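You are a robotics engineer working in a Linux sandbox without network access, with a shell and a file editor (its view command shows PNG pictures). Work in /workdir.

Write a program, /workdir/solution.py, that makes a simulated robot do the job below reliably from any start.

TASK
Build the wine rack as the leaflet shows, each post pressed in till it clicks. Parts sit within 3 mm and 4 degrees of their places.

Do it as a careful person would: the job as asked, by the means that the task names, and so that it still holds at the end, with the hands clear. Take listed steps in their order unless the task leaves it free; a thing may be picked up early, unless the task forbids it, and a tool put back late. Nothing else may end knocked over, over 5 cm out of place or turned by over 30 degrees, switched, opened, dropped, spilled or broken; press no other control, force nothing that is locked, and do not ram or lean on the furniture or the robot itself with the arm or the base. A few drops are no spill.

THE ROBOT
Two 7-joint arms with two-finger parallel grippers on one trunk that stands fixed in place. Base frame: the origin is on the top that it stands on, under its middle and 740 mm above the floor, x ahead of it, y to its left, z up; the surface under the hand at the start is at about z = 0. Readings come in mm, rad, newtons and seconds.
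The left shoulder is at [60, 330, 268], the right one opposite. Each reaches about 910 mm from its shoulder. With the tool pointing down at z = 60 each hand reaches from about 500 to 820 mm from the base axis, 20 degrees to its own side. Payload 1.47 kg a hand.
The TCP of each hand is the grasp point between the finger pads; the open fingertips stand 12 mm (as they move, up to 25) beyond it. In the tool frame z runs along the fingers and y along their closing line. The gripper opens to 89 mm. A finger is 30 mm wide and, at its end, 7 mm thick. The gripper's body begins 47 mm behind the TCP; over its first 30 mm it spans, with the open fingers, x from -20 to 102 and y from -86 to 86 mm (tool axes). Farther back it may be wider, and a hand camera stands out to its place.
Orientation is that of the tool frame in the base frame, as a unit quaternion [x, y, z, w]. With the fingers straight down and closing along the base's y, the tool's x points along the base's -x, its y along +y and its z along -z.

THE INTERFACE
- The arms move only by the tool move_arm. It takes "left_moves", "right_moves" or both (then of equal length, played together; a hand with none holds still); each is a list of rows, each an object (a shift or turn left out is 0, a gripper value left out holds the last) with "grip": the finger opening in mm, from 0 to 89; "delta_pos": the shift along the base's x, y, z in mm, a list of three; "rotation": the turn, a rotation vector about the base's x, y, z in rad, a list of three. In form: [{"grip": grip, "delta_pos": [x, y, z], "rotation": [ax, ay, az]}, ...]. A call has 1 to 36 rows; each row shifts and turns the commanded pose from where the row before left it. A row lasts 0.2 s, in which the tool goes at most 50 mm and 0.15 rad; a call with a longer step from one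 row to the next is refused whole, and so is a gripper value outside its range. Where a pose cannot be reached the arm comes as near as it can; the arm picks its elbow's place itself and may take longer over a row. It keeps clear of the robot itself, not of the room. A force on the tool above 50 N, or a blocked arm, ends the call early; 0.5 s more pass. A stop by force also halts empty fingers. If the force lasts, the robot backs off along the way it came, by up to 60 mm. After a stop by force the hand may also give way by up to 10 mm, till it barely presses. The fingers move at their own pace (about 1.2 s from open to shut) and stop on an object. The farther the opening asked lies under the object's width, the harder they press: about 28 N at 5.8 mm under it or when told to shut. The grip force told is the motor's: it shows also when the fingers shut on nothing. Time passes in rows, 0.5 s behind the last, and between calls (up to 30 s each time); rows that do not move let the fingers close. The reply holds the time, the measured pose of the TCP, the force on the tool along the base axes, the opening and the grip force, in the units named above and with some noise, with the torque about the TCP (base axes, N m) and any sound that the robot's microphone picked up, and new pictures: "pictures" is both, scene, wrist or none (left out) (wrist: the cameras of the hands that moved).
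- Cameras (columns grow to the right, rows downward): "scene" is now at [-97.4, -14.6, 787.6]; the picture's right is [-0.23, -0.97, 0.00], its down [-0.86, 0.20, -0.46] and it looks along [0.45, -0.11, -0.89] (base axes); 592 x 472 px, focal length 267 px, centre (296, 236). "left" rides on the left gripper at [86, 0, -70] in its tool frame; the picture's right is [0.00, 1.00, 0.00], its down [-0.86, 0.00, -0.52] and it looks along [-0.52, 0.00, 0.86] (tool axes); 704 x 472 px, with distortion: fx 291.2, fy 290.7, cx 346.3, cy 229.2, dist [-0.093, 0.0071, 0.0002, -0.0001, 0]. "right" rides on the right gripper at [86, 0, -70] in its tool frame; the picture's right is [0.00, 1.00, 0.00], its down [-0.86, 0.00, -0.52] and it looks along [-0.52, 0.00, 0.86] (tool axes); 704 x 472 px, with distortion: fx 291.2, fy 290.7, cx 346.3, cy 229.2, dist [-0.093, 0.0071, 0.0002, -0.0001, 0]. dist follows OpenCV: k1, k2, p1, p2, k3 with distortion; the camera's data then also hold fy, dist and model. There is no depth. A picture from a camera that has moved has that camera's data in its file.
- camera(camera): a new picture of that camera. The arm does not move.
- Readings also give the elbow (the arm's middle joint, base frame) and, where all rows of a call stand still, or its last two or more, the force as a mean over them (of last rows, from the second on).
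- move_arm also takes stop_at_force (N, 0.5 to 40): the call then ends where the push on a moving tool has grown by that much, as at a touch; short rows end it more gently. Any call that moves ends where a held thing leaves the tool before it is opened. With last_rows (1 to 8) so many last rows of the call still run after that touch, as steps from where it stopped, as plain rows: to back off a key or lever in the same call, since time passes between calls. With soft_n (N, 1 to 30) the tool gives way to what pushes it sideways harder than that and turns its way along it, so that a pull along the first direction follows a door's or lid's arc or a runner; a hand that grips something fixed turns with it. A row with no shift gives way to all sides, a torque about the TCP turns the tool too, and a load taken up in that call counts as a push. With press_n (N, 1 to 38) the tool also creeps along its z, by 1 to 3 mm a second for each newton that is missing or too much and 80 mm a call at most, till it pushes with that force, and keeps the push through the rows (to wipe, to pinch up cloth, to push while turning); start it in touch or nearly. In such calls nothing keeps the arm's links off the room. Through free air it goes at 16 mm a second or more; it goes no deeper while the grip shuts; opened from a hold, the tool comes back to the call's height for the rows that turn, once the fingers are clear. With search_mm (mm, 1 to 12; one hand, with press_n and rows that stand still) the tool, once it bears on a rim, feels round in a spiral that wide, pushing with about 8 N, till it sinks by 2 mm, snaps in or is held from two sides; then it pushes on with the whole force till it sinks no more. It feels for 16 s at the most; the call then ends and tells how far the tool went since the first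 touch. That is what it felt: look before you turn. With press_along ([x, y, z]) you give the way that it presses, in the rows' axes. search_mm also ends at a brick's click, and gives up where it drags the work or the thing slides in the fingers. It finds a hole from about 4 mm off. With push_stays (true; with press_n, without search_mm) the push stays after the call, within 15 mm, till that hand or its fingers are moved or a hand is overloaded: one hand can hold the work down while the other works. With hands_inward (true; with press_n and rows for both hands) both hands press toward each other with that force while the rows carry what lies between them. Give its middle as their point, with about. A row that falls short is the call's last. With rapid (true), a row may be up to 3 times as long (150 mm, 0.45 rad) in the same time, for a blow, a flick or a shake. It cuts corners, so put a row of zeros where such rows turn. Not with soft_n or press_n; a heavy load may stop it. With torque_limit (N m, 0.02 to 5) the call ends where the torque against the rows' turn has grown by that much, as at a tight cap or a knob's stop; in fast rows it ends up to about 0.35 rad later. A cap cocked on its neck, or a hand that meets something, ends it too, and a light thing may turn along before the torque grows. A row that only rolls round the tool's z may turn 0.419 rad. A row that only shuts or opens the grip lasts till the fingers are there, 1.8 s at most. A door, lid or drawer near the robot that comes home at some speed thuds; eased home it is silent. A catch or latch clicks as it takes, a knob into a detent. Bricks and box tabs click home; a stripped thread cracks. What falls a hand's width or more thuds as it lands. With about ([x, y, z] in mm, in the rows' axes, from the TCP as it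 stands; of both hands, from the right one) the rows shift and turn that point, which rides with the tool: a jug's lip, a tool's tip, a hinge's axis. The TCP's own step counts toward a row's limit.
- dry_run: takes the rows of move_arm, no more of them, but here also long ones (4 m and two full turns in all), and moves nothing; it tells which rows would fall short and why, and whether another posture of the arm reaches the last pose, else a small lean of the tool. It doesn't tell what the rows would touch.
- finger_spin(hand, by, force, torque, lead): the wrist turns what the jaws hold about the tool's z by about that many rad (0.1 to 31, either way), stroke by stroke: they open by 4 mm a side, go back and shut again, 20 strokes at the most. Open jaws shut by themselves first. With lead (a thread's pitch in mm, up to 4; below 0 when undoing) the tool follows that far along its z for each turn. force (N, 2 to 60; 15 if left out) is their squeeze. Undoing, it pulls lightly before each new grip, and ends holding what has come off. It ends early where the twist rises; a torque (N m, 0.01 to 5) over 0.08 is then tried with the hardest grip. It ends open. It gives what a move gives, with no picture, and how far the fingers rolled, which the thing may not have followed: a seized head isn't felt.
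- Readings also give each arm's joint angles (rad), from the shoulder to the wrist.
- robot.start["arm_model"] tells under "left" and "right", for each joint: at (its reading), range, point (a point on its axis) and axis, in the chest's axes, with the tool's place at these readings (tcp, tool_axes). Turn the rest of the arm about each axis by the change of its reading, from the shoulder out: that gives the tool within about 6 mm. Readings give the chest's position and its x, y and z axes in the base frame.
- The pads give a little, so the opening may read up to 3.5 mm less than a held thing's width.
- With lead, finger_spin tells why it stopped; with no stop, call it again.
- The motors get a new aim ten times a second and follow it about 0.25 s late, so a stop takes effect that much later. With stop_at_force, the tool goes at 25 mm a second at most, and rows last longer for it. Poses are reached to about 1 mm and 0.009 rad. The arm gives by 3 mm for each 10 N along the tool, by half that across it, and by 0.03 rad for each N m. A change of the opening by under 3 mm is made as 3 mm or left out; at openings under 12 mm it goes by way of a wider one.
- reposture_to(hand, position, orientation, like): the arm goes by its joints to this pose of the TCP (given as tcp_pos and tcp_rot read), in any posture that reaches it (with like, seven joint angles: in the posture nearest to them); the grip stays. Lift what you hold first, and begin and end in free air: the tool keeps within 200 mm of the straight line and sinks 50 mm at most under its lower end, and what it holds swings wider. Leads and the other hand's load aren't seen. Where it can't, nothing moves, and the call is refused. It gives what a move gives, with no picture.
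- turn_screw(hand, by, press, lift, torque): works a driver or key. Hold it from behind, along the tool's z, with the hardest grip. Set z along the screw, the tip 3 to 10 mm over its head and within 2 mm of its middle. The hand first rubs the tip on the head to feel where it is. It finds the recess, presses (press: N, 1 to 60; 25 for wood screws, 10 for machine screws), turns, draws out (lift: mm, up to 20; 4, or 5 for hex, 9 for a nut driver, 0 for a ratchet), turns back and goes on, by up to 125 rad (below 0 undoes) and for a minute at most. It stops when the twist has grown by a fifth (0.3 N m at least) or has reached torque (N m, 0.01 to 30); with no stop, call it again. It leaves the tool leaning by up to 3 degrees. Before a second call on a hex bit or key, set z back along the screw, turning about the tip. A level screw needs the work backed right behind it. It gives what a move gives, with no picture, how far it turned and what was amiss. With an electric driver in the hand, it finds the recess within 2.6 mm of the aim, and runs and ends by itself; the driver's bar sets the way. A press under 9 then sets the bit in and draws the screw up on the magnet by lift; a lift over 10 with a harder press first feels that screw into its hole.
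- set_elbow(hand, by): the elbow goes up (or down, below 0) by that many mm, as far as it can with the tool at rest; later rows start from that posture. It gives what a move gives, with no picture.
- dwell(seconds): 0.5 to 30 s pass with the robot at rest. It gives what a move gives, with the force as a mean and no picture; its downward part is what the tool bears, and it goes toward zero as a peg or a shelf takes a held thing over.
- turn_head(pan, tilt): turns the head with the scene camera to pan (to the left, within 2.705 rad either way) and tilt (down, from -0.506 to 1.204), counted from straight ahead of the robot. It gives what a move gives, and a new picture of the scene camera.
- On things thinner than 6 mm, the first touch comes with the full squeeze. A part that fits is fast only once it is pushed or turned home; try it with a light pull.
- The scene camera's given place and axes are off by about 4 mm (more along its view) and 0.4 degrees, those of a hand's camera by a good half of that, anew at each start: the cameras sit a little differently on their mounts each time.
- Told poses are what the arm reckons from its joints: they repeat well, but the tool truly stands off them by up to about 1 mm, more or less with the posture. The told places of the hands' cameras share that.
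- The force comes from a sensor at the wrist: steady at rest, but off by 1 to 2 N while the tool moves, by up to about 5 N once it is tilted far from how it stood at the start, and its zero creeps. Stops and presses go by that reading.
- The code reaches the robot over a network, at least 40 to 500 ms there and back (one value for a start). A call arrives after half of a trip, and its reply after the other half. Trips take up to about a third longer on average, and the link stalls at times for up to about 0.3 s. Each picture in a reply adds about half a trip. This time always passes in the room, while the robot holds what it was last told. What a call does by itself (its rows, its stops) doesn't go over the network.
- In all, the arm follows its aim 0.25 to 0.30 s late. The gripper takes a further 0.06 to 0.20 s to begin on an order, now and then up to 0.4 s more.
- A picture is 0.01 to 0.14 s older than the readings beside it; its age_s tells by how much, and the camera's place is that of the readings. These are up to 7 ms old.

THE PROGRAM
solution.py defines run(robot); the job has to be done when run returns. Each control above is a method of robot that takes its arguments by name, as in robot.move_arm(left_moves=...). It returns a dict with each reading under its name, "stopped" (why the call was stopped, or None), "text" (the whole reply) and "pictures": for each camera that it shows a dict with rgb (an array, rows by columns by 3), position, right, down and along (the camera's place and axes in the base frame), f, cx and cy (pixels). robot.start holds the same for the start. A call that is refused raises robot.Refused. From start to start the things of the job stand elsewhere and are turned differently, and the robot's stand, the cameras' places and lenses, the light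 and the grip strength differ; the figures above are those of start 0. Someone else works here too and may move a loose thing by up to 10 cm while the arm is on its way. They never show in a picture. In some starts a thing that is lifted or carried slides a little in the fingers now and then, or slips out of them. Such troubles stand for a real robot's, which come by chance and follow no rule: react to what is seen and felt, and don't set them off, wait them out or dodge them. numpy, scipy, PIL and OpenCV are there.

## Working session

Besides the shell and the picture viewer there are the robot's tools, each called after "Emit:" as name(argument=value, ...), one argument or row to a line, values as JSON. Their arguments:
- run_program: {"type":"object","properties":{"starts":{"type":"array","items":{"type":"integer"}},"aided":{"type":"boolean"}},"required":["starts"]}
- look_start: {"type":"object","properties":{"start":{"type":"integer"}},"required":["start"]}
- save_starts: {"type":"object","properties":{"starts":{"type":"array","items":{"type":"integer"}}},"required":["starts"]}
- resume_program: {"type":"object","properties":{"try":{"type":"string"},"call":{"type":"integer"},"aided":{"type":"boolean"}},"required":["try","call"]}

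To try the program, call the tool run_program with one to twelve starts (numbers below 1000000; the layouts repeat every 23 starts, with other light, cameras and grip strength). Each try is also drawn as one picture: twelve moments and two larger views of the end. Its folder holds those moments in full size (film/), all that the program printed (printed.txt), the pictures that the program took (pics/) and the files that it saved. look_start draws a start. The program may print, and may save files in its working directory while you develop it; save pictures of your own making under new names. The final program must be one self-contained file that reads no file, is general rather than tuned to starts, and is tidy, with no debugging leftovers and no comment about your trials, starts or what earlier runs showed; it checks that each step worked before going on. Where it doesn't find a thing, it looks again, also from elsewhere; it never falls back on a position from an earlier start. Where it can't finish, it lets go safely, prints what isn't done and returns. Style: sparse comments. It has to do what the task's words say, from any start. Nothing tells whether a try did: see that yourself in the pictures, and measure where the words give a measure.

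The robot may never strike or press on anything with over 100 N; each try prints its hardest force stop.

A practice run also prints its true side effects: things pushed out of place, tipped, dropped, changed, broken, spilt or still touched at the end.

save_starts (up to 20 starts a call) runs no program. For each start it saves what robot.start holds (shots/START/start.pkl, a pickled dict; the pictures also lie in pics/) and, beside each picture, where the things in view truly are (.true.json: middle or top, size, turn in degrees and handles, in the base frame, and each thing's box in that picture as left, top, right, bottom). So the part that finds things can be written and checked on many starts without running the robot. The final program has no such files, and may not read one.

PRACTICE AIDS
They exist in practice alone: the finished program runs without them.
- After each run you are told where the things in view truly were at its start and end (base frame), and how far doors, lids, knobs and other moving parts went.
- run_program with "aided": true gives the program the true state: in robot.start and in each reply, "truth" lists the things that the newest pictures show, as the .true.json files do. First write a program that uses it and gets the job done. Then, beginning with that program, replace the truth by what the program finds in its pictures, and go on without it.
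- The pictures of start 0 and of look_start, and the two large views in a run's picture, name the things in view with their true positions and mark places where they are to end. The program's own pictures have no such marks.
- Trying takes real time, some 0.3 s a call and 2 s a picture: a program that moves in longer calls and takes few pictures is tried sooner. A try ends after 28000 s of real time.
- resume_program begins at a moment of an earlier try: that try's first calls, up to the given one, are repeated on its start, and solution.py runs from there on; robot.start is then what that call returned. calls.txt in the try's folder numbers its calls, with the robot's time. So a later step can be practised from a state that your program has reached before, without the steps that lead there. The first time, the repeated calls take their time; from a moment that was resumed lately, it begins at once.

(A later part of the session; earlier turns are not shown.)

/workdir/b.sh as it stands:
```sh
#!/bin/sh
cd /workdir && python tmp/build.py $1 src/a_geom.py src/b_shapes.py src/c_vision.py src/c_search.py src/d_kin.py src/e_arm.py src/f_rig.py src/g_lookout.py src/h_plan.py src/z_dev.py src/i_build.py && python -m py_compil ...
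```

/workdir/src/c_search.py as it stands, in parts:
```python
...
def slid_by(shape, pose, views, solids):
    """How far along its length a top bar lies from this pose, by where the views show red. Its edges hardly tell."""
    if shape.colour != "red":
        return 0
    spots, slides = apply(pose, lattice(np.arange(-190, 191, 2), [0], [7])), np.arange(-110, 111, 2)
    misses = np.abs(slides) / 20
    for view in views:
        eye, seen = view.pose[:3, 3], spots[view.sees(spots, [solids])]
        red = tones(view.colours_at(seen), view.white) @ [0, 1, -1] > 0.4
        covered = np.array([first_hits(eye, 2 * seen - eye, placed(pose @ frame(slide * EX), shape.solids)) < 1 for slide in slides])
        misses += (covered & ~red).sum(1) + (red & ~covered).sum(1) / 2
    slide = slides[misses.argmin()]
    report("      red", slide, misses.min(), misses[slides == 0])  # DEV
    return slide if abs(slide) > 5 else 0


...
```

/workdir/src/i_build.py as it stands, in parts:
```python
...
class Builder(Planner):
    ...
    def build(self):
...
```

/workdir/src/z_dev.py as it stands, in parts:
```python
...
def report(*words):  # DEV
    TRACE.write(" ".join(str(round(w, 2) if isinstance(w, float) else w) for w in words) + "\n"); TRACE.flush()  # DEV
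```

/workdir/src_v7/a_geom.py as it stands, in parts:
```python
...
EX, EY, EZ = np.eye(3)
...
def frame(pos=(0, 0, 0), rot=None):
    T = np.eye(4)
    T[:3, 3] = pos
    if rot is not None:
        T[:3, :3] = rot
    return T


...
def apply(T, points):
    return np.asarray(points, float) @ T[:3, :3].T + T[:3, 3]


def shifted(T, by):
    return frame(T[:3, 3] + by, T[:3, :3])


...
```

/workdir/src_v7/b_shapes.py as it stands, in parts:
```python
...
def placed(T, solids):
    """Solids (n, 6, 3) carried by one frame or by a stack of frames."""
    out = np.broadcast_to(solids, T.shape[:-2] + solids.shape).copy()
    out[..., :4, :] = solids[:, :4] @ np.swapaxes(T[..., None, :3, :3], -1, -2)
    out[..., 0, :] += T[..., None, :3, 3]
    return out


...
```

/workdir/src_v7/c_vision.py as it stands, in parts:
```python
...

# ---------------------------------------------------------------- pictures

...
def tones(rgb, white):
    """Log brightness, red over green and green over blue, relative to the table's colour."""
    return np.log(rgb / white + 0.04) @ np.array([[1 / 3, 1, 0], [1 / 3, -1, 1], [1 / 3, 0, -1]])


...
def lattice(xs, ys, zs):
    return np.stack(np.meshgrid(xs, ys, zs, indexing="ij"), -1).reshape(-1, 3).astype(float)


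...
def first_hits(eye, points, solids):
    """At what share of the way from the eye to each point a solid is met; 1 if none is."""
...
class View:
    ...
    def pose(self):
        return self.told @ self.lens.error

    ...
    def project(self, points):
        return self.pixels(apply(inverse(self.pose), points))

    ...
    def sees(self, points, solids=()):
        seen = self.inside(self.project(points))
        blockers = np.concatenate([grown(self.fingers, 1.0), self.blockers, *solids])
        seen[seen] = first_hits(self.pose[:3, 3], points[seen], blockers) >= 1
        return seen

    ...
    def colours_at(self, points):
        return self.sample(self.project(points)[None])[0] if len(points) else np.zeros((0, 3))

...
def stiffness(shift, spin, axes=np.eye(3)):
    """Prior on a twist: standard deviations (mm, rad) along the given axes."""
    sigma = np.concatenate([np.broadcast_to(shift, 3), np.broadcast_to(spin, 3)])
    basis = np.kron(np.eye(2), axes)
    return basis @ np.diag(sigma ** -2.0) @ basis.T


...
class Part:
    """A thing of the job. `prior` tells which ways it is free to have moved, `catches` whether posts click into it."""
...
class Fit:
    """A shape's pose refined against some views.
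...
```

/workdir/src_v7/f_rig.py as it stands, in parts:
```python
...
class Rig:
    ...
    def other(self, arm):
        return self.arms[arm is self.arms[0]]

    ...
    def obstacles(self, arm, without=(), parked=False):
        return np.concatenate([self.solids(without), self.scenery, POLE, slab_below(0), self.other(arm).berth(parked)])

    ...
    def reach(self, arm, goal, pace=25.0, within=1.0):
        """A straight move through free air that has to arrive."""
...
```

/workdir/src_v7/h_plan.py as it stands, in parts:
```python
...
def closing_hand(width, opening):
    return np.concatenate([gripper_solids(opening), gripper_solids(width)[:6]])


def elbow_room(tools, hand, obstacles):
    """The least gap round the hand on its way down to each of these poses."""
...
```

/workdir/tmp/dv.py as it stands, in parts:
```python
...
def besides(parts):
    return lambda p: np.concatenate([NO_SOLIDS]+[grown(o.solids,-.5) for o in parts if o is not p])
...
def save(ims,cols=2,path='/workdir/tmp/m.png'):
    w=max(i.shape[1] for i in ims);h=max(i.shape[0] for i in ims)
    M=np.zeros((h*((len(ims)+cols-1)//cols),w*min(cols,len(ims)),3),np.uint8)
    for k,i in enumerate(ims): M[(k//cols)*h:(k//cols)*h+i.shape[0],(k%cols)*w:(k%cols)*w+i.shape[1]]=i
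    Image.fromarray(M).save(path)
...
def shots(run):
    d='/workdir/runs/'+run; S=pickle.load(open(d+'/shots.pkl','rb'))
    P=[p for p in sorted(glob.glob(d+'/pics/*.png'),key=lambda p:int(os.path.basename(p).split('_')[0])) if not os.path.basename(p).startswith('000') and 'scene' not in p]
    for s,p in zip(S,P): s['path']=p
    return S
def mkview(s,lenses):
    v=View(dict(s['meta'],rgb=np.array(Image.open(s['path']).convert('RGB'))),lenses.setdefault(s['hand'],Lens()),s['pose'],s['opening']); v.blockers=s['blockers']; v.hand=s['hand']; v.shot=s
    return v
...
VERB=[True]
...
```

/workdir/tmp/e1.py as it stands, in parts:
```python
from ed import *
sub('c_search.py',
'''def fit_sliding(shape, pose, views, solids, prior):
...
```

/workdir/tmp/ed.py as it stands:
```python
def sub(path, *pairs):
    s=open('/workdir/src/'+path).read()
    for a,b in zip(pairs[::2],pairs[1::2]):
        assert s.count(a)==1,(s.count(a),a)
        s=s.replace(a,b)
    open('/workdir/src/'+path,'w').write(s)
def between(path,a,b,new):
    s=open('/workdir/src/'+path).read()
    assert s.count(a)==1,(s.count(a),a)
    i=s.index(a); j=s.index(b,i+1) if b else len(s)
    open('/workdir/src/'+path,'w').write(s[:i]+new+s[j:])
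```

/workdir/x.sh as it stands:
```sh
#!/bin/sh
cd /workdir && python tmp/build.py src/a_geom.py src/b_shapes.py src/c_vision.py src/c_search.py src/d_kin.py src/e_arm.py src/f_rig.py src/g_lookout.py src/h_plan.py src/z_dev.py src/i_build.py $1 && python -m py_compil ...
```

```bash
cd /workdir; for d in runs/032_*; do grep -v '^   #' $d/trace.txt | awk -v d=$(basename $d) '/^      red/{ if ($2>4 || $2<-4) {p=p " red " $2 " (" $3 " vs " $4 $5 ")"}; next} p!=""{print d, p, "|", substr($0,1,130); p=""}'; done; awk '/STEP 15/{f=1} f' runs/032_start176/trace.txt | grep -v '^   #' | grep -v 'bearer\|rack' | cut -c1-200
```

```text
032_start159  red -6 (0.3 vs [1.5]) |     confirm top bar [379.16 101.68  10.19 167.5    0.46   2.13] [17.85 -6.61 -0.02] 0.8 0.8 117.5
032_start159  red 16 (1.8 vs [12.]) red 14 (1.7 vs [9.5]) |     confirm top bar [365.39 109.94  14.66 166.97   0.65   2.1 ] [-13.77   8.25   4.47] 0.97 0.97 94.0
032_start169  red 6 (8.3 vs [18.]) red 6 (12.8 vs [20.]) |    identify top bar [344.96 599.77  25.     0.1    0.     0.  ] [346.28 596.97  16.78  -0.11  -0.03   0.14] [0.84 0.22 0.38 0.45] 
032_start170  red 22 (21.1 vs [23.]) red 10 (21.5 vs [23.]) |     confirm top bar [ 370.94 -580.82   15.6    40.16    0.04  179.27] [0.04 0.01 0.39] 0.95 0.95 157.0
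032_start170  red -40 (15.5 vs [22.]) red -40 (15.5 vs [22.]) |     confirm top bar [ 370.69 -581.09   15.57   40.15    0.07  179.43] [-0.25 -0.26 -0.03] 0.94 0.94 143.0
032_start170  red -18 (3.4 vs [4.]) red -18 (3.9 vs [4.5]) |     confirm top bar [ 372.86 -581.47   12.84   39.69    0.34  179.15] [ 2.17 -0.38 -2.73] 0.84 0.84 73.0
032_start170  red -20 (18.0 vs [20.]) red -22 (19.1 vs [21.]) |     confirm top bar [ 371.58 -580.82   15.08   40.19    0.09  179.57] [-1.28  0.65  2.24] 0.89 0.89 156.0
032_start170  red -24 (24.2 vs [27.]) red -24 (24.2 vs [27.]) |     confirm top bar [ 371.71 -580.77   15.3    40.14   -0.16  179.85] [0.13 0.06 0.23] 0.89 0.89 158.0
032_start170  red 40 (15.5 vs [21.]) |     in hand [-0.68  0.01 -0.03 -0.03  0.    0.01] 0.82 [-0.6   0.01 -0.37 -0.02 -0.42  0.05] 0.83 111.0
032_start170  red 40 (20.0 vs [25.]) |     in hand [ 0.03 -0.11  0.02 -0.08  0.02  0.01] 0.79 [-0.17 -0.08  0.49 -0.11  0.49  0.12] 0.81 113.0
032_start174  red -20 (48.5 vs [49.5]) |    identify top bar [454.71 463.85  10.   158.99   0.     0.  ] [455.58 463.59  16.04 157.98   0.21 179.83] [0.45 0.8  0.5  0.44] 
032_start174  red -20 (20.0 vs [21.]) red -22 (20.1 vs [21.]) |     confirm top bar [453.93 463.1   15.75 157.93   0.18 179.36] [ 0.1  -0.07  0.67] 0.89 0.89 156.0
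032_start174  red -28 (24.4 vs [28.]) red -28 (24.4 vs [27.]) |     confirm top bar [453.18 463.29  15.53 157.9   -0.04 179.76] [-0.75  0.19 -0.22] 0.88 0.88 158.0
032_start174  red 42 (14.6 vs [22.]) |     in hand [-0.49  1.13 -0.01  0.1   0.01  0.  ] 0.8 [-0.52  1.13  0.11  0.11  0.19  0.03] 0.81 115.0
032_start174  red 42 (13.6 vs [21.]) |     in hand [-0.19 -0.04 -0.01  0.11  0.02  0.  ] 0.71 [-0.21 -0.01 -0.01  0.11  0.07  0.07] 0.72 121.0
032_start175  red 26 (26.3 vs [27.]) red 26 (26.3 vs [27.]) |     confirm top bar [ 360.05 -435.53   16.31  138.24    0.29 -179.75] [0.14 0.28 0.34] 0.92 0.92 114.0
032_start175  red -24 (20.2 vs [21.]) red -8 (20.4 vs [21.]) |     confirm top bar [ 359.5  -434.81   15.19  138.27   -0.1  -179.87] [-0.55  0.72 -1.12] 0.92 0.92 156.0
032_start175  red -26 (24.3 vs [27.]) red -26 (24.3 vs [27.]) |     confirm top bar [ 359.37 -434.75   15.26  138.23   -0.33  179.91] [-0.13  0.06  0.07] 0.91 0.91 158.0
032_start175  red 42 (6.6 vs [14.]) |     in hand [-0.69  0.26 -0.05 -0.09  0.03 -0.  ] 0.85 [-0.62  0.25 -0.36 -0.1  -0.08 -0.02] 0.85 98.0
032_start175  red 42 (6.1 vs [13.5]) |     in hand [-0.13 -0.04  0.03 -0.02  0.    0.  ] 0.77 [-0.58 -0.06  0.94 -0.05  0.38 -0.03] 0.79 98.0
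032_start178  red -18 (1.4 vs [13.]) red -14 (1.7 vs [11.]) |     confirm top bar [356.64 415.52  14.84   1.77  -0.79  -2.09] [-17.52   1.41   2.76] 0.91 0.91 99.0
STEP 15 top bar call 463
  pick left [385.26 564.91  19.52 171.42  -0.42  -1.79] grasp [ 0.  0. 29.  0. -0.  0.] 44.0 1.52
      red 0 0.0 [0.]
    confirm top bar [384.89 564.88  19.53 171.04  -0.45  -1.79] [-0.37 -0.04  0.01] 0.98 0.98 83.0
      red 0 1.0 [1.]
    confirm top bar [384.66 564.81  19.46 170.98  -0.12  -1.77] [-0.23 -0.07 -0.06] 0.94 0.94 88.0
      red 0 1.0 [1.]
    in hand [-0.39  0.71 -0.09  0.03 -0.01  0.01] 0.88 [-0.34  0.72 -0.76  0.05 -0.04  0.13] 0.9 77.0
      red 2 1.1 [1.5]
    in hand [-0.38  0.67 -0.08  0.08 -0.02  0.01] 0.78 [ 0.65  0.56 -1.71  0.03 -0.06  0.09] 0.85 70.0
      red 0 1.0 [1.]
    in hand [-0.36  0.71 -0.08  0.03 -0.02  0.01] 0.8 [-0.26  0.6  -1.53 -0.02  0.2   0.1 ] 0.87 68.0
    down [ 0.98  0.04  1.38 -0.19  0.07 -0.12] [-0.6  0.5  1.2] [] 
      bear 20 20.0 [-0.5  0.2 -0.2  0.   0.   0. ] [-0.3  0.3 21.7] []
      bear 26 24.3 [-0.4  0.2 -0.4  0.   0.   0. ] [-1.1  1.5 25.8] []
    pressed [ 0.04 -0.65  1.77 -0.31 -0.04  0.12] [-1.   0.7  1.2] [] 
    sits [-3.27 -0.47  2.26 -0.37 -0.66  0.33] 0.91 0.9 83.0
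      red 0 0.0 [0.]
    thumb [-0.76 -0.3   0.25  0.32 -0.01  0.01] [-0.8  1.   1.5] []
      bear 20 20.0 [ 0.2 -0.2 -0.2  0.   0.   0. ] [-1.1  1.7 22.3] []
    thumb [ 0.33 -0.37  0.12 -0.14 -0.01  0.12] [-1.   1.4  1.6] []
      bear 20 20.0 [-0.5 -0.3 -0.1 -0.  -0.  -0. ] [-0.7  1.4 21.2] []
STEP 16 top bar call 506
  pick left [ 292.59 -326.06   18.38    0.12   -0.22    0.06] grasp [25.  0. 29.  0. -0.  0.] 44.0 3.07
      red 0 0.0 [0.]
    confirm top bar [ 291.88 -325.71   18.45   -0.12   -0.12    0.05] [-0.71  0.35  0.07] 0.94 0.94 88.0
      red 0 0.0 [0.]
    confirm top bar [ 290.52 -325.9    18.54   -0.16   -0.27    0.05] [-1.36 -0.19  0.09] 0.91 0.91 83.0
      red 0 0.0 [0.]
    in hand [-0.26  0.69 -0.12  0.12  0.02  0.01] 0.86 [ 0.06  0.69 -0.75  0.15  0.3   0.12] 0.92 71.0
      red 0 0.0 [0.]
    in hand [-0.31  0.54 -0.07  0.1  -0.01  0.01] 0.84 [ 0.21  0.6  -0.7   0.12  0.12  0.1 ] 0.83 63.0
      red 2 0.1 [0.5]
    in hand [-0.57  0.61 -0.11  0.06 -0.02  0.01] 0.82 [ 0.29  0.65 -0.71  0.06 -0.16  0.11] 0.85 69.0
    down [  0.57  -0.19 -12.15  -0.15   0.24  -0.01] [-1.1  0.8  1.7] [] 
    search [ 2.15  2.08 -9.65 -1.64 -0.21  0.14] [-0.3  2.6  7.9] [] ['the left tool went since the first touch: [1.4, -2.1, -2.2]']
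    search [ 0.69  4.55 -7.35 -3.14 -0.   -0.22] [0.4 0.3 8.3] [] ['the left tool went since the first touch: [-1.2, -2.6, -2.4]']
SETBACK the top bar didn't go in
STEP 16 top bar call 528
      red 0 0.0 [0.]
    in hand [ 0.    0.14 -0.   -0.07 -0.01  0.  ] 0.37 [ 3.07  0.52 -1.68  0.19 -5.63  0.07] 0.86 63.0
    SLID
      red 0 0.0 [0.]
    in hand [-0.36  0.06 -0.05 -0.04 -0.03  0.  ] 0.87 [ 0.29  0.05 -0.36 -0.03 -0.26  0.  ] 0.88 61.0
    down [ 0.24  0.25  1.62 -0.04  0.22  0.12] [-1.2  0.9  1.1] [] 
      bear 20 20.0 [-0.6  0.4  0.  -0.   0.  -0. ] [-1.9  0.1 20.5] []
      bear 26 25.5 [-0.7  0.3 -0.1 -0.   0.  -0. ] [-1.8  1.4 25.6] []
    pressed [-1.18 -0.7   1.67  0.18 -0.14 -0.1 ] [-0.5  0.4  1.1] [] 
    sits [ 0.64 -0.66  0.8  -0.46  1.36  0.11] 0.9 0.88 88.0
      red 0 0.0 [0.]
    thumb [ 1.22 -0.15 -0.61  0.35  0.    0.  ] [-0.8  0.8  1.6] []
      bear 20 20.0 [-0.3 -0.1 -0.1  0.  -0.  -0. ] [ 0.9  2.7 21.1] []
    thumb [ 0.62 -0.25 -0.89 -0.12  0.07  0.25] [-1.   1.   1.8] []
      bear 20 20.0 [-0.6   0.3  -0.3  -0.01  0.   -0.  ] [ 0.5  0.9 19.8] []
```

```bash
cd /workdir/tmp; cat > q7.py <<'EOF'
from dv import *
import c_search
def sview(s):
    v=mkview(s,{}); v.lens.error=s['error']; v.lens.white=s['white']; return v
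def bars(run):
    for s in shots(run)[12:]:
        P=[Part(k,p) for k,p,h in s['parts']]
        for p,(k,_,h) in zip(P,s['parts']):
            if k=='top bar' and np.linalg.norm(p.position-s['pose'][:3,3])<200: yield s,p,besides(P)(p),h
if __name__=='__main__':
    ims=[]
    for s,p,o,h in bars(sys.argv[1]):
        v=sview(s); VERB[0]=False
        r=slid_by(p.shape,p.pose,[v],o)
        if r:
            print(s['n'],r,h)
            im=np.array(Image.open(s['path']).convert('RGB'))
            spots=apply(p.pose, lattice(np.arange(-190, 191, 2), [0], [7])); seen=spots[v.sees(spots,[o])]
            red=tones(v.colours_at(seen), v.white) @ [0, 1, -1]
            for u,x in zip(v.project(seen),red): cv2.circle(im,tuple(int(a) for a in u),1,(0,255,0) if x>.4 else (0,0,255),-1)
            ims.append(im)
    save(ims[:4])
EOF
python q7.py 032_start174
```

```text
505 -20 False
507 -28 False
512 42 True
515 44 True
525 -6 True
```

View /workdir/tmp/m.png

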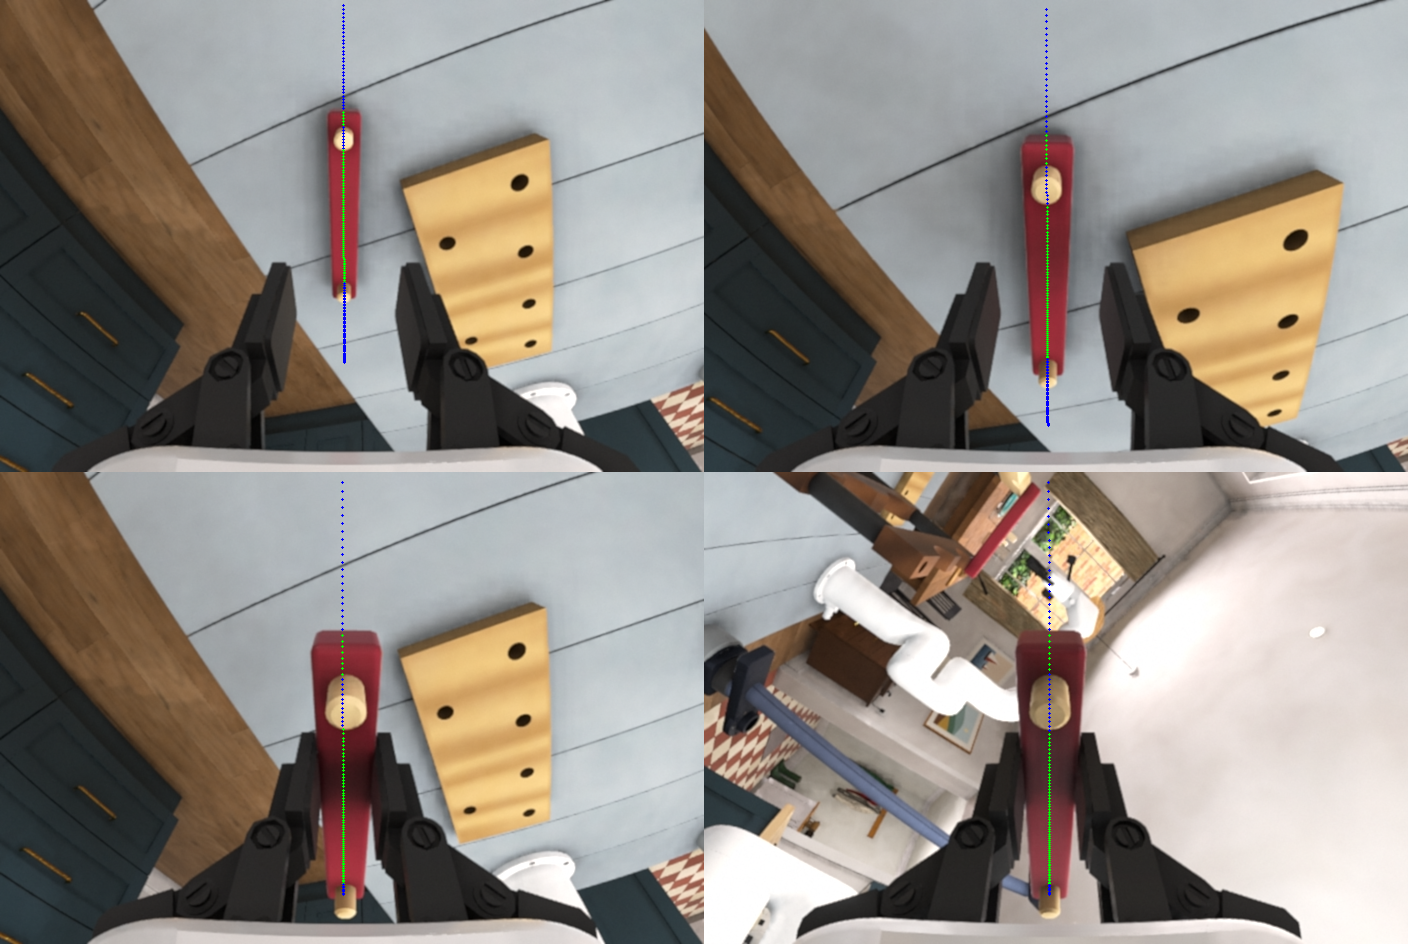

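```bash
cd /workdir/tmp; cat > e2.py <<'EOF'
from ed import *
sub('c_search.py',
'''        covered = np.array([first_hits(eye, 2 * seen - eye, placed(pose @ frame(slide * EX), shape.solids)) < 1 for slide in slides])
        misses += (covered & ~red).sum(1) + (red & ~covered).sum(1) / 2
''','''        for k, slide in enumerate(slides):
            own = placed(pose @ frame(slide * EX), shape.solids)
            to_body, to_pegs = (first_hits(eye, 2 * seen - eye, some) for some in (own[:1], own[1:]))
            misses[k] += np.where(to_body < to_pegs, ~red, red / 2).sum()
''')
EOF
python e2.py; cat > q8.py <<'EOF'
from q7 import *
from multiprocessing import Pool
def job(run):
    out=[]; VERB[0]=False
    for s,p,o,h in bars(run):
        v=sview(s); f=Fit(p.shape,p.pose,[v],o,stiffness([1.5,1.5,.2],[.01,.01,.05]))
        if f.seen<40 or f.support<.8: continue
        t=time.time()
        r=[slid_by(p.shape,f.pose@frame(-d*EX),[v],o) for d in (0,-10,10,-20,20,-60,60)]
        out.append((run,s['n'],h,r,(time.time()-t)/7))
    return out
if __name__=='__main__':
    runs=[os.path.basename(r) for r in sorted(glob.glob('/workdir/runs/032_*'))]
    R=sum(Pool(2).map(job,runs),[])
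    A=np.array([r[3] for r in R]); D=np.array((0,-10,10,-20,20,-60,60))
    print(len(R),(np.abs(A-D)<=4).mean(0),(A==0).mean(0),np.mean([r[4] for r in R]))
    for r in R:
        if (np.abs(np.array(r[3])-D)>4).any(): print(r[:3],[int(x) for x in r[3]])
EOF
python q8.py
```

```text
222 [0.99 0.98 0.98 0.98 0.98 0.98 0.98] [0.99 0.01 0.01 0.01 0.01 0.   0.  ] 0.02391789379880849
('032_start159', 341, False) [22, 12, 32, 0, 42, -38, 82]
('032_start168', 82, False) [0, 0, 0, -12, 0, -52, 20]
('032_start178', 175, False) [0, 0, 0, 0, 10, -16, 50]
('032_start178', 210, False) [-16, -26, -6, -36, 0, -76, 40]
```

```bash
cd /workdir; cat > tmp/x_slide.py <<'EOF'
from i_build import *  # DEV


class Slider(Builder):
    def __init__(self, robot):
        super().__init__(robot)
        self.dice = np.random.default_rng(int(abs(sum(robot.start["pictures"]["scene"]["position"])) * 1000))
        self.misgrip, self.misplace, self.offset = True, int(self.dice.choice([15, 16])), 0

    def close_on(self, arm, part, hold, tool):
        if part.kind == "top bar" and self.misgrip and not self.other(arm).held:
            along = (inverse(part.pose) @ tool)[0, 3]
            for d in self.dice.permutation([9, -9, 14, -14, 22, -22, 30, -30]):
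                goal = shifted(tool, d * part.pose[:3, 0])
                if abs(along + d) < 36 and elbow_room(goal[None], closing_hand(hold.grasp.width, hold.opening), self.obstacles(arm, [part]))[0] > 2:
                    self.misgrip, tool = False, goal
                    report("MISGRIP", d)
                    self.reach(arm, tool, 8)
                    break
        super().close_on(arm, part, hold, tool)

    def seat(self, number):
        return super().seat(number) @ frame(self.offset * EX)

    def put_in(self, hold, number):
        if number == self.misplace:
            d = float(self.dice.choice([-1, 1]) * self.dice.uniform(18.5, 21))
            report("MISPLACE", d)
            hold = hold._replace(tool=shifted(hold.tool, d * self.seat(number)[:3, 0]))
            self.offset = d
        try:
            super().put_in(hold, number)
            if number == self.misplace:
                self.misplace = None
        finally:
            self.offset = 0

    def sits(self, part, number):
        part.pose = self.seat(number)
        return super().sits(part, number)


def run(robot):
    Slider(robot).build()
EOF
./x.sh tmp/x_slide.py
```

```text
(no output)
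```

Emit:
run_program(
  starts=[179,180,181,182,183,184,185,186],
)

```text
start 179: the program ran to its end; ended at 882 s after 564 calls; force stops 0; side effects: none; picture: runs/033_start179/film.png
truly, at the start (base frame, mm): wine rack base middle [299.0, -133.0, 18.0], turned -178.0 degrees; neck rail middle [561.0, 232.0, 18.0], turned 68.0 degrees; bottle rail middle [289.0, -310.0, 18.0], turned 177.0 degrees; neck rail middle [306.0, 156.0, 18.0], turned -9.0 degrees; bottle rail middle [355.0, -373.0, 18.0], turned -178.0 degrees; neck rail middle [212.0, 74.0, 18.0], turned 9.0 degrees; bottle rail middle [144.0, -460.0, 18.0], turned -173.0 degrees; top bar middle [552.0, 29.0, 16.0], turned -54.0 degrees; top bar middle [229.0, -654.0, 16.0], turned 116.0 degrees; rack post middle [245.0, 235.0, 51.0], turned -90.0 degrees; rack post middle [310.0, 235.0, 51.0], turned -90.0 degrees; rack post middle [245.0, -515.0, 51.0], turned -90.0 degrees; rack post middle [310.0, -515.0, 51.0], turned -90.0 degrees; rack post middle [375.0, 235.0, 51.0], turned -90.0 degrees; rack post middle [440.0, 235.0, 51.0], turned -90.0 degrees; rack post middle [375.0, -515.0, 51.0], turned -90.0 degrees
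truly, at the end (base frame, mm): wine rack base middle [298.0, -133.0, 18.0], turned -178.0 degrees; neck rail middle [301.0, -198.0, 40.0], turned 2.0 degrees; bottle rail middle [297.0, -68.0, 142.0], turned -178.0 degrees; neck rail middle [301.0, -198.0, 142.0], turned 2.0 degrees; bottle rail middle [296.0, -67.0, 40.0], turned -178.0 degrees; neck rail middle [301.0, -198.0, 244.0], turned -178.0 degrees; bottle rail middle [297.0, -68.0, 244.0], turned 2.0 degrees; top bar middle [189.0, -137.0, 264.0], turned 1.0 degrees; top bar middle [409.0, -129.0, 264.0], turned -179.0 degrees; rack post middle [407.0, -64.0, 193.0], turned -146.0 degrees; rack post middle [191.0, -202.0, 91.0], turned -162.0 degrees; rack post middle [187.0, -71.0, 91.0], turned -83.0 degrees; rack post middle [411.0, -194.0, 193.0], turned -21.0 degrees; rack post middle [410.0, -194.0, 91.0], turned -136.0 degrees; rack post middle [187.0, -72.0, 193.0], turned -10.0 degrees; rack post middle [191.0, -202.0, 193.0], turned -25.0 degrees
The wine rack is built.

start 180: the program ran to its end; ended at 743 s after 476 calls; force stops 0; side effects: none; picture: runs/033_start180/film.png
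truly, at the start (base frame, mm): wine rack base middle [309.0, 63.0, 18.0], turned 174.0 degrees; neck rail middle [511.0, 229.0, 18.0], turned -1.0 degrees; bottle rail middle [301.0, -96.0, 18.0], turned 12.0 degrees; neck rail middle [194.0, 231.0, 18.0], turned -2.0 degrees; bottle rail middle [199.0, -195.0, 18.0], turned 0.0 degrees; neck rail middle [400.0, 338.0, 18.0], turned 21.0 degrees; bottle rail middle [295.0, -242.0, 18.0], turned 0.0 degrees; top bar middle [293.0, 495.0, 20.0], turned -90.0 degrees; top bar middle [280.0, -458.0, 18.0], turned 147.0 degrees; rack post middle [195.0, 435.0, 51.0], turned -90.0 degrees; rack post middle [260.0, 435.0, 51.0], turned -90.0 degrees; rack post middle [195.0, -315.0, 51.0], turned -90.0 degrees; rack post middle [260.0, -315.0, 51.0], turned -90.0 degrees; rack post middle [325.0, 435.0, 51.0], turned -90.0 degrees; rack post middle [390.0, 435.0, 51.0], turned -90.0 degrees; rack post middle [325.0, -315.0, 51.0], turned -90.0 degrees
truly, at the end (base frame, mm): wine rack base middle [309.0, 62.0, 18.0], turned 174.0 degrees; neck rail middle [316.0, 126.0, 142.0], turned -6.0 degrees; bottle rail middle [301.0, -3.0, 40.0], turned -6.0 degrees; neck rail middle [316.0, 126.0, 40.0], turned -6.0 degrees; bottle rail middle [301.0, -3.0, 142.0], turned -6.0 degrees; neck rail middle [316.0, 125.0, 244.0], turned -6.0 degrees; bottle rail middle [301.0, -4.0, 244.0], turned -6.0 degrees; top bar middle [199.0, 73.0, 264.0], turned 173.0 degrees; top bar middle [417.0, 49.0, 264.0], turned 173.0 degrees; rack post middle [192.0, 8.0, 193.0], turned 170.0 degrees; rack post middle [206.0, 138.0, 193.0], turned -123.0 degrees; rack post middle [411.0, -15.0, 193.0], turned -119.0 degrees; rack post middle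 [206.0, 138.0, 91.0], turned -21.0 degrees; rack post middle [192.0, 9.0, 91.0], turned 178.0 degrees; rack post middle [425.0, 114.0, 193.0], turned -146.0 degrees; rack post middle [411.0, -15.0, 91.0], turned -14.0 degrees
The wine rack is built.

start 181: the program ran to its end; ended at 792 s after 533 calls; force stops 0; side effects: none; picture: runs/033_start181/film.png
truly, at the start (base frame, mm): wine rack base middle [293.0, -19.0, 18.0], turned -38.0 degrees; neck rail middle [532.0, 110.0, 18.0], turned 92.0 degrees; bottle rail middle [360.0, -222.0, 18.0], turned 0.0 degrees; neck rail middle [232.0, 224.0, 18.0], turned -1.0 degrees; bottle rail middle [334.0, -275.0, 18.0], turned 6.0 degrees; neck rail middle [374.0, 279.0, 18.0], turned 0.0 degrees; bottle rail middle [292.0, -340.0, 18.0], turned 5.0 degrees; top bar middle [343.0, 395.0, 20.0], turned -90.0 degrees; top bar middle [278.0, -577.0, 16.0], turned 76.0 degrees; rack post middle [245.0, 335.0, 51.0], turned -90.0 degrees; rack post middle [310.0, 335.0, 51.0], turned -90.0 degrees; rack post middle [310.0, -415.0, 51.0], turned -90.0 degrees; rack post middle [375.0, 335.0, 51.0], turned -90.0 degrees; rack post middle [440.0, 335.0, 51.0], turned -90.0 degrees; rack post middle [375.0, -415.0, 51.0], turned -90.0 degrees; rack post middle [440.0, -415.0, 51.0], turned -90.0 degrees
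truly, at the end (base frame, mm): wine rack base middle [291.0, -19.0, 18.0], turned -38.0 degrees; neck rail middle [331.0, 32.0, 142.0], turned -38.0 degrees; bottle rail middle [251.0, -70.0, 40.0], turned -38.0 degrees; neck rail middle [330.0, 32.0, 40.0], turned -38.0 degrees; bottle rail middle [251.0, -70.0, 142.0], turned -38.0 degrees; neck rail middle [331.0, 32.0, 244.0], turned -38.0 degrees; bottle rail middle [251.0, -70.0, 244.0], turned -38.0 degrees; top bar middle [205.0, 49.0, 264.0], turned 142.0 degrees; top bar middle [378.0, -88.0, 264.0], turned 142.0 degrees; rack post middle [164.0, -2.0, 91.0], turned -99.0 degrees; rack post middle [244.0, 100.0, 91.0], turned -147.0 degrees; rack post middle [164.0, -2.0, 193.0], turned 25.0 degrees; rack post middle [244.0, 100.0, 193.0], turned 117.0 degrees; rack post middle [417.0, -35.0, 91.0], turned -136.0 degrees; rack post middle [337.0, -138.0, 91.0], turned -137.0 degrees; rack post middle [337.0, -138.0, 193.0], turned -26.0 degrees
The wine rack is built.

start 182: the program ran to its end; ended at 717 s after 479 calls; force stops 0; side effects: none; picture: runs/033_start182/film.png
truly, at the start (base frame, mm): wine rack base middle [390.0, -133.0, 18.0], turned 66.0 degrees; neck rail middle [350.0, 55.0, 18.0], turned 0.0 degrees; bottle rail middle [515.0, -453.0, 18.0], turned 94.0 degrees; neck rail middle [126.0, 64.0, 18.0], turned 80.0 degrees; bottle rail middle [285.0, -415.0, 18.0], turned -15.0 degrees; neck rail middle [358.0, 171.0, 18.0], turned 1.0 degrees; bottle rail middle [327.0, -660.0, 18.0], turned 9.0 degrees; top bar middle [368.0, 110.0, 16.0], turned 77.0 degrees; top bar middle [342.0, -575.0, 20.0], turned -90.0 degrees; rack post middle [245.0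, 235.0, 51.0], turned -90.0 degrees; rack post middle [310.0, 235.0, 51.0], turned -90.0 degrees; rack post middle [245.0, -515.0, 51.0], turned -90.0 degrees; rack post middle [310.0, -515.0, 51.0], turned -90.0 degrees; rack post middle [375.0, 235.0, 51.0], turned -90.0 degrees; rack post middle [440.0, 235.0, 51.0], turned -90.0 degrees; rack post middle [375.0, -515.0, 51.0], turned -90.0 degrees
truly, at the end (base frame, mm): wine rack base middle [390.0, -133.0, 18.0], turned 66.0 degrees; neck rail middle [450.0, -159.0, 40.0], turned -114.0 degrees; bottle rail middle [331.0, -106.0, 40.0], turned -114.0 degrees; neck rail middle [450.0, -158.0, 142.0], turned 66.0 degrees; bottle rail middle [331.0, -106.0, 142.0], turned 66.0 degrees; neck rail middle [450.0, -158.0, 244.0], turned -114.0 degrees; bottle rail middle [331.0, -105.0, 244.0], turned 66.0 degrees; top bar middle [346.0, -232.0, 264.0], turned 66.0 degrees; top bar middle [435.0, -31.0, 264.0], turned 67.0 degrees; rack post middle [405.0, -259.0, 91.0], turned -152.0 degrees; rack post middle [375.0, -5.0, 91.0], turned -99.0 degrees; rack post middle [375.0, -5.0, 193.0], turned 52.0 degrees; rack post middle [495.0, -58.0, 193.0], turned -41.0 degrees; rack post middle [286.0, -207.0, 91.0], turned -136.0 degrees; rack post middle [286.0, -206.0, 193.0], turned -20.0 degrees; leaflet middle [654.0, -440.0, 133.0], turned -90.0 degrees
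The wine rack is built.

start 183: the program ran to its end; ended at 882 s after 478 calls; force stops 0; side effects: none; picture: runs/033_start183/film.png
truly, at the start (base frame, mm): wine rack base middle [246.0, 50.0, 18.0], turned -139.0 degrees; neck rail middle [178.0, 351.0, 18.0], turned -94.0 degrees; bottle rail middle [444.0, 52.0, 18.0], turned 86.0 degrees; neck rail middle [467.0, 256.0, 18.0], turned 0.0 degrees; bottle rail middle [351.0, -150.0, 18.0], turned -1.0 degrees; neck rail middle [560.0, 491.0, 18.0], turned -113.0 degrees; bottle rail middle [317.0, -214.0, 18.0], turned -1.0 degrees; top bar middle [227.0, 633.0, 16.0], turned 112.0 degrees; top bar middle [493.0, -319.0, 16.0], turned -9.0 degrees; rack post middle [245.0, 485.0, 51.0], turned -90.0 degrees; rack post middle [310.0, 485.0, 51.0], turned -90.0 degrees; rack post middle [245.0, -265.0, 51.0], turned -90.0 degrees; rack post middle [310.0, -265.0, 51.0], turned -90.0 degrees; rack post middle [375.0, 485.0, 51.0], turned -90.0 degrees; rack post middle [440.0, 485.0, 51.0], turned -90.0 degrees; rack post middle [375.0, -265.0, 51.0], turned -90.0 degrees
truly, at the end (base frame, mm): wine rack base middle [246.0, 50.0, 18.0], turned -139.0 degrees; neck rail middle [290.0, 1.0, 142.0], turned -139.0 degrees; bottle rail middle [203.0, 98.0, 40.0], turned 42.0 degrees; neck rail middle [290.0, 1.0, 40.0], turned 42.0 degrees; bottle rail middle [203.0, 99.0, 142.0], turned 42.0 degrees; neck rail middle [290.0, 1.0, 244.0], turned -138.0 degrees; bottle rail middle [204.0, 98.0, 244.0], turned 42.0 degrees; top bar middle [165.0, -23.0, 264.0], turned 41.0 degrees; top bar middle [329.0, 124.0, 264.0], turned 42.0 degrees; rack post middle [285.0, 171.0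, 91.0], turned -156.0 degrees; rack post middle [208.0, -72.0, 193.0], turned 165.0 degrees; rack post middle [372.0, 74.0, 91.0], turned -19.0 degrees; rack post middle [121.0, 25.0, 91.0], turned -95.0 degrees; rack post middle [122.0, 25.0, 193.0], turned 155.0 degrees; rack post middle [372.0, 74.0, 193.0], turned -144.0 degrees; rack post middle [207.0, -72.0, 91.0], turned -122.0 degrees
The wine rack is built.

start 184: the program ran to its end; ended at 704 s after 494 calls; force stops 0; side effects: none; picture: runs/033_start184/film.png
truly, at the start (base frame, mm): wine rack base middle [338.0, -184.0, 18.0], turned 58.0 degrees; neck rail middle [314.0, 33.0, 18.0], turned -2.0 degrees; bottle rail middle [301.0, -393.0, 18.0], turned -1.0 degrees; neck rail middle [92.0, 71.0, 18.0], turned -97.0 degrees; bottle rail middle [182.0, -448.0, 18.0], turned 4.0 degrees; neck rail middle [495.0, 118.0, 18.0], turned -3.0 degrees; bottle rail middle [328.0, -506.0, 18.0], turned 3.0 degrees; top bar middle [279.0, 330.0, 11.0], turned -41.0 degrees; top bar middle [294.0, -710.0, 16.0], turned 132.0 degrees; rack post middle [195.0, 185.0, 51.0], turned -90.0 degrees; rack post middle [260.0, 185.0, 51.0], turned -90.0 degrees; rack post middle [195.0, -565.0, 51.0], turned -90.0 degrees; rack post middle [260.0, -565.0, 51.0], turned -90.0 degrees; rack post middle [325.0, 185.0, 51.0], turned -90.0 degrees; rack post middle [390.0, 185.0, 51.0], turned -90.0 degrees; rack post middle [325.0, -565.0, 51.0], turned -90.0 degrees
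truly, at the end (base frame, mm): wine rack base middle [334.0, -187.0, 18.0], turned 59.0 degrees; neck rail middle [390.0, -221.0, 40.0], turned -121.0 degrees; bottle rail middle [279.0, -154.0, 40.0], turned 59.0 degrees; neck rail middle [390.0, -221.0, 142.0], turned -121.0 degrees; bottle rail middle [279.0, -154.0, 142.0], turned 59.0 degrees; neck rail middle [390.0, -221.0, 244.0], turned 59.0 degrees; bottle rail middle [278.0, -154.0, 244.0], turned 59.0 degrees; top bar middle [390.0, -93.0, 264.0], turned 59.0 degrees; top bar middle [277.0, -282.0, 264.0], turned -121.0 degrees; rack post middle [447.0, -126.0, 193.0], turned -148.0 degrees; rack post middle [335.0, -60.0, 193.0], turned -107.0 degrees; rack post middle [222.0, -248.0, 193.0], turned 4.0 degrees; rack post middle [447.0, -127.0, 91.0], turned -112.0 degrees; rack post middle [222.0, -248.0, 91.0], turned -110.0 degrees; rack post middle [335.0, -60.0, 91.0], turned -57.0 degrees; leaflet middle [603.0, -490.0, 133.0], turned -90.0 degrees
The wine rack is built.

start 185: the program ran to its end; ended at 758 s after 523 calls; force stops 0; side effects: none; picture: runs/033_start185/film.png
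truly, at the start (base frame, mm): wine rack base middle [234.0, 81.0, 18.0], turned 93.0 degrees; neck rail middle [414.0, 74.0, 18.0], turned -115.0 degrees; bottle rail middle [242.0, -114.0, 18.0], turned 179.0 degrees; neck rail middle [356.0, 272.0, 18.0], turned -8.0 degrees; bottle rail middle [273.0, -181.0, 18.0], turned -1.0 degrees; neck rail middle [302.0, 379.0, 18.0], turned 3.0 degrees; bottle rail middle [329.0, -254.0, 18.0], turned 5.0 degrees; top bar middle [261.0, 521.0, 19.0], turned -58.0 degrees; top bar middle [370.0, -478.0, 16.0], turned 52.0 degrees; rack post middle [245.0, 435.0, 51.0], turned -90.0 degrees; rack post middle [310.0, 435.0, 51.0], turned -90.0 degrees; rack post middle [245.0, -315.0, 51.0], turned -90.0 degrees; rack post middle [310.0, -315.0, 51.0], turned -90.0 degrees; rack post middle [375.0, 435.0, 51.0], turned -90.0 degrees; rack post middle [440.0, 435.0, 51.0], turned -90.0 degrees; rack post middle [375.0, -315.0, 51.0], turned -90.0 degrees
truly, at the end (base frame, mm): wine rack base middle [234.0, 81.0, 18.0], turned 93.0 degrees; neck rail middle [299.0, 85.0, 40.0], turned -87.0 degrees; bottle rail middle [170.0, 77.0, 142.0], turned 93.0 degrees; neck rail middle [299.0, 85.0, 142.0], turned -87.0 degrees; bottle rail middle [169.0, 78.0, 40.0], turned 93.0 degrees; neck rail middle [299.0, 85.0, 244.0], turned -87.0 degrees; bottle rail middle [169.0, 78.0, 244.0], turned 93.0 degrees; top bar middle [241.0, -28.0, 264.0], turned -87.0 degrees; top bar middle [228.0, 192.0, 264.0], turned 93.0 degrees; rack post middle [176.0, -32.0, 193.0], turned -177.0 degrees; rack post middle [292.0, 195.0, 91.0], turned -147.0 degrees; rack post middle [306.0, -25.0, 193.0], turned -126.0 degrees; rack post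 middle [163.0, 187.0, 91.0], turned 70.0 degrees; rack post middle [305.0, -25.0, 91.0], turned 166.0 degrees; rack post middle [176.0, -32.0, 91.0], turned 160.0 degrees; rack post middle [292.0, 195.0, 193.0], turned -35.0 degrees
The wine rack is built.

start 186: the program ran to its end; ended at 841 s after 510 calls; force stops 0; side effects: none; picture: runs/033_start186/film.png
truly, at the start (base frame, mm): wine rack base middle [238.0, -95.0, 18.0], turned -26.0 degrees; neck rail middle [595.0, -12.0, 18.0], turned 34.0 degrees; bottle rail middle [349.0, -280.0, 18.0], turned -8.0 degrees; neck rail middle [319.0, 180.0, 18.0], turned 155.0 degrees; bottle rail middle [349.0, -356.0, 18.0], turned -1.0 degrees; neck rail middle [365.0, 440.0, 18.0], turned 9.0 degrees; bottle rail middle [301.0, -409.0, 18.0], turned -2.0 degrees; top bar middle [546.0, 265.0, 16.0], turned 114.0 degrees; top bar middle [430.0, -624.0, 16.0], turned 115.0 degrees; rack post middle [245.0, 285.0, 51.0], turned -90.0 degrees; rack post middle [310.0, 285.0, 51.0], turned -90.0 degrees; rack post middle [245.0, -465.0, 51.0], turned -90.0 degrees; rack post middle [310.0, -465.0, 51.0], turned -90.0 degrees; rack post middle [375.0, 285.0, 51.0], turned -90.0 degrees; rack post middle [440.0, 285.0, 51.0], turned -90.0 degrees; rack post middle [375.0, -465.0, 51.0], turned -90.0 degrees
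truly, at the end (base frame, mm): wine rack base middle [238.0, -96.0, 18.0], turned -26.0 degrees; neck rail middle [266.0, -37.0, 142.0], turned -26.0 degrees; bottle rail middle [210.0, -155.0, 40.0], turned -26.0 degrees; neck rail middle [266.0, -37.0, 40.0], turned 154.0 degrees; bottle rail middle [210.0, -155.0, 142.0], turned -26.0 degrees; neck rail middle [266.0, -37.0, 244.0], turned -26.0 degrees; bottle rail middle [210.0, -155.0, 244.0], turned -26.0 degrees; top bar middle [337.0, -144.0, 264.0], turned -26.0 degrees; top bar middle [138.0, -47.0, 264.0], turned 155.0 degrees; rack post middle [167.0, 10.0, 193.0], turned -73.0 degrees; rack post middle [111.0, -107.0, 193.0], turned -129.0 degrees; rack post middle [309.0, -202.0, 193.0], turned -51.0 degrees; rack post middle [365.0, -85.0, 193.0], turned -25.0 degrees; rack post middle [365.0, -85.0, 91.0], turned -112.0 degrees; rack post middle [309.0, -202.0, 91.0], turned -131.0 degrees; rack post middle [111.0, -107.0, 91.0], turned 10.0 degrees
The wine rack is built.
```

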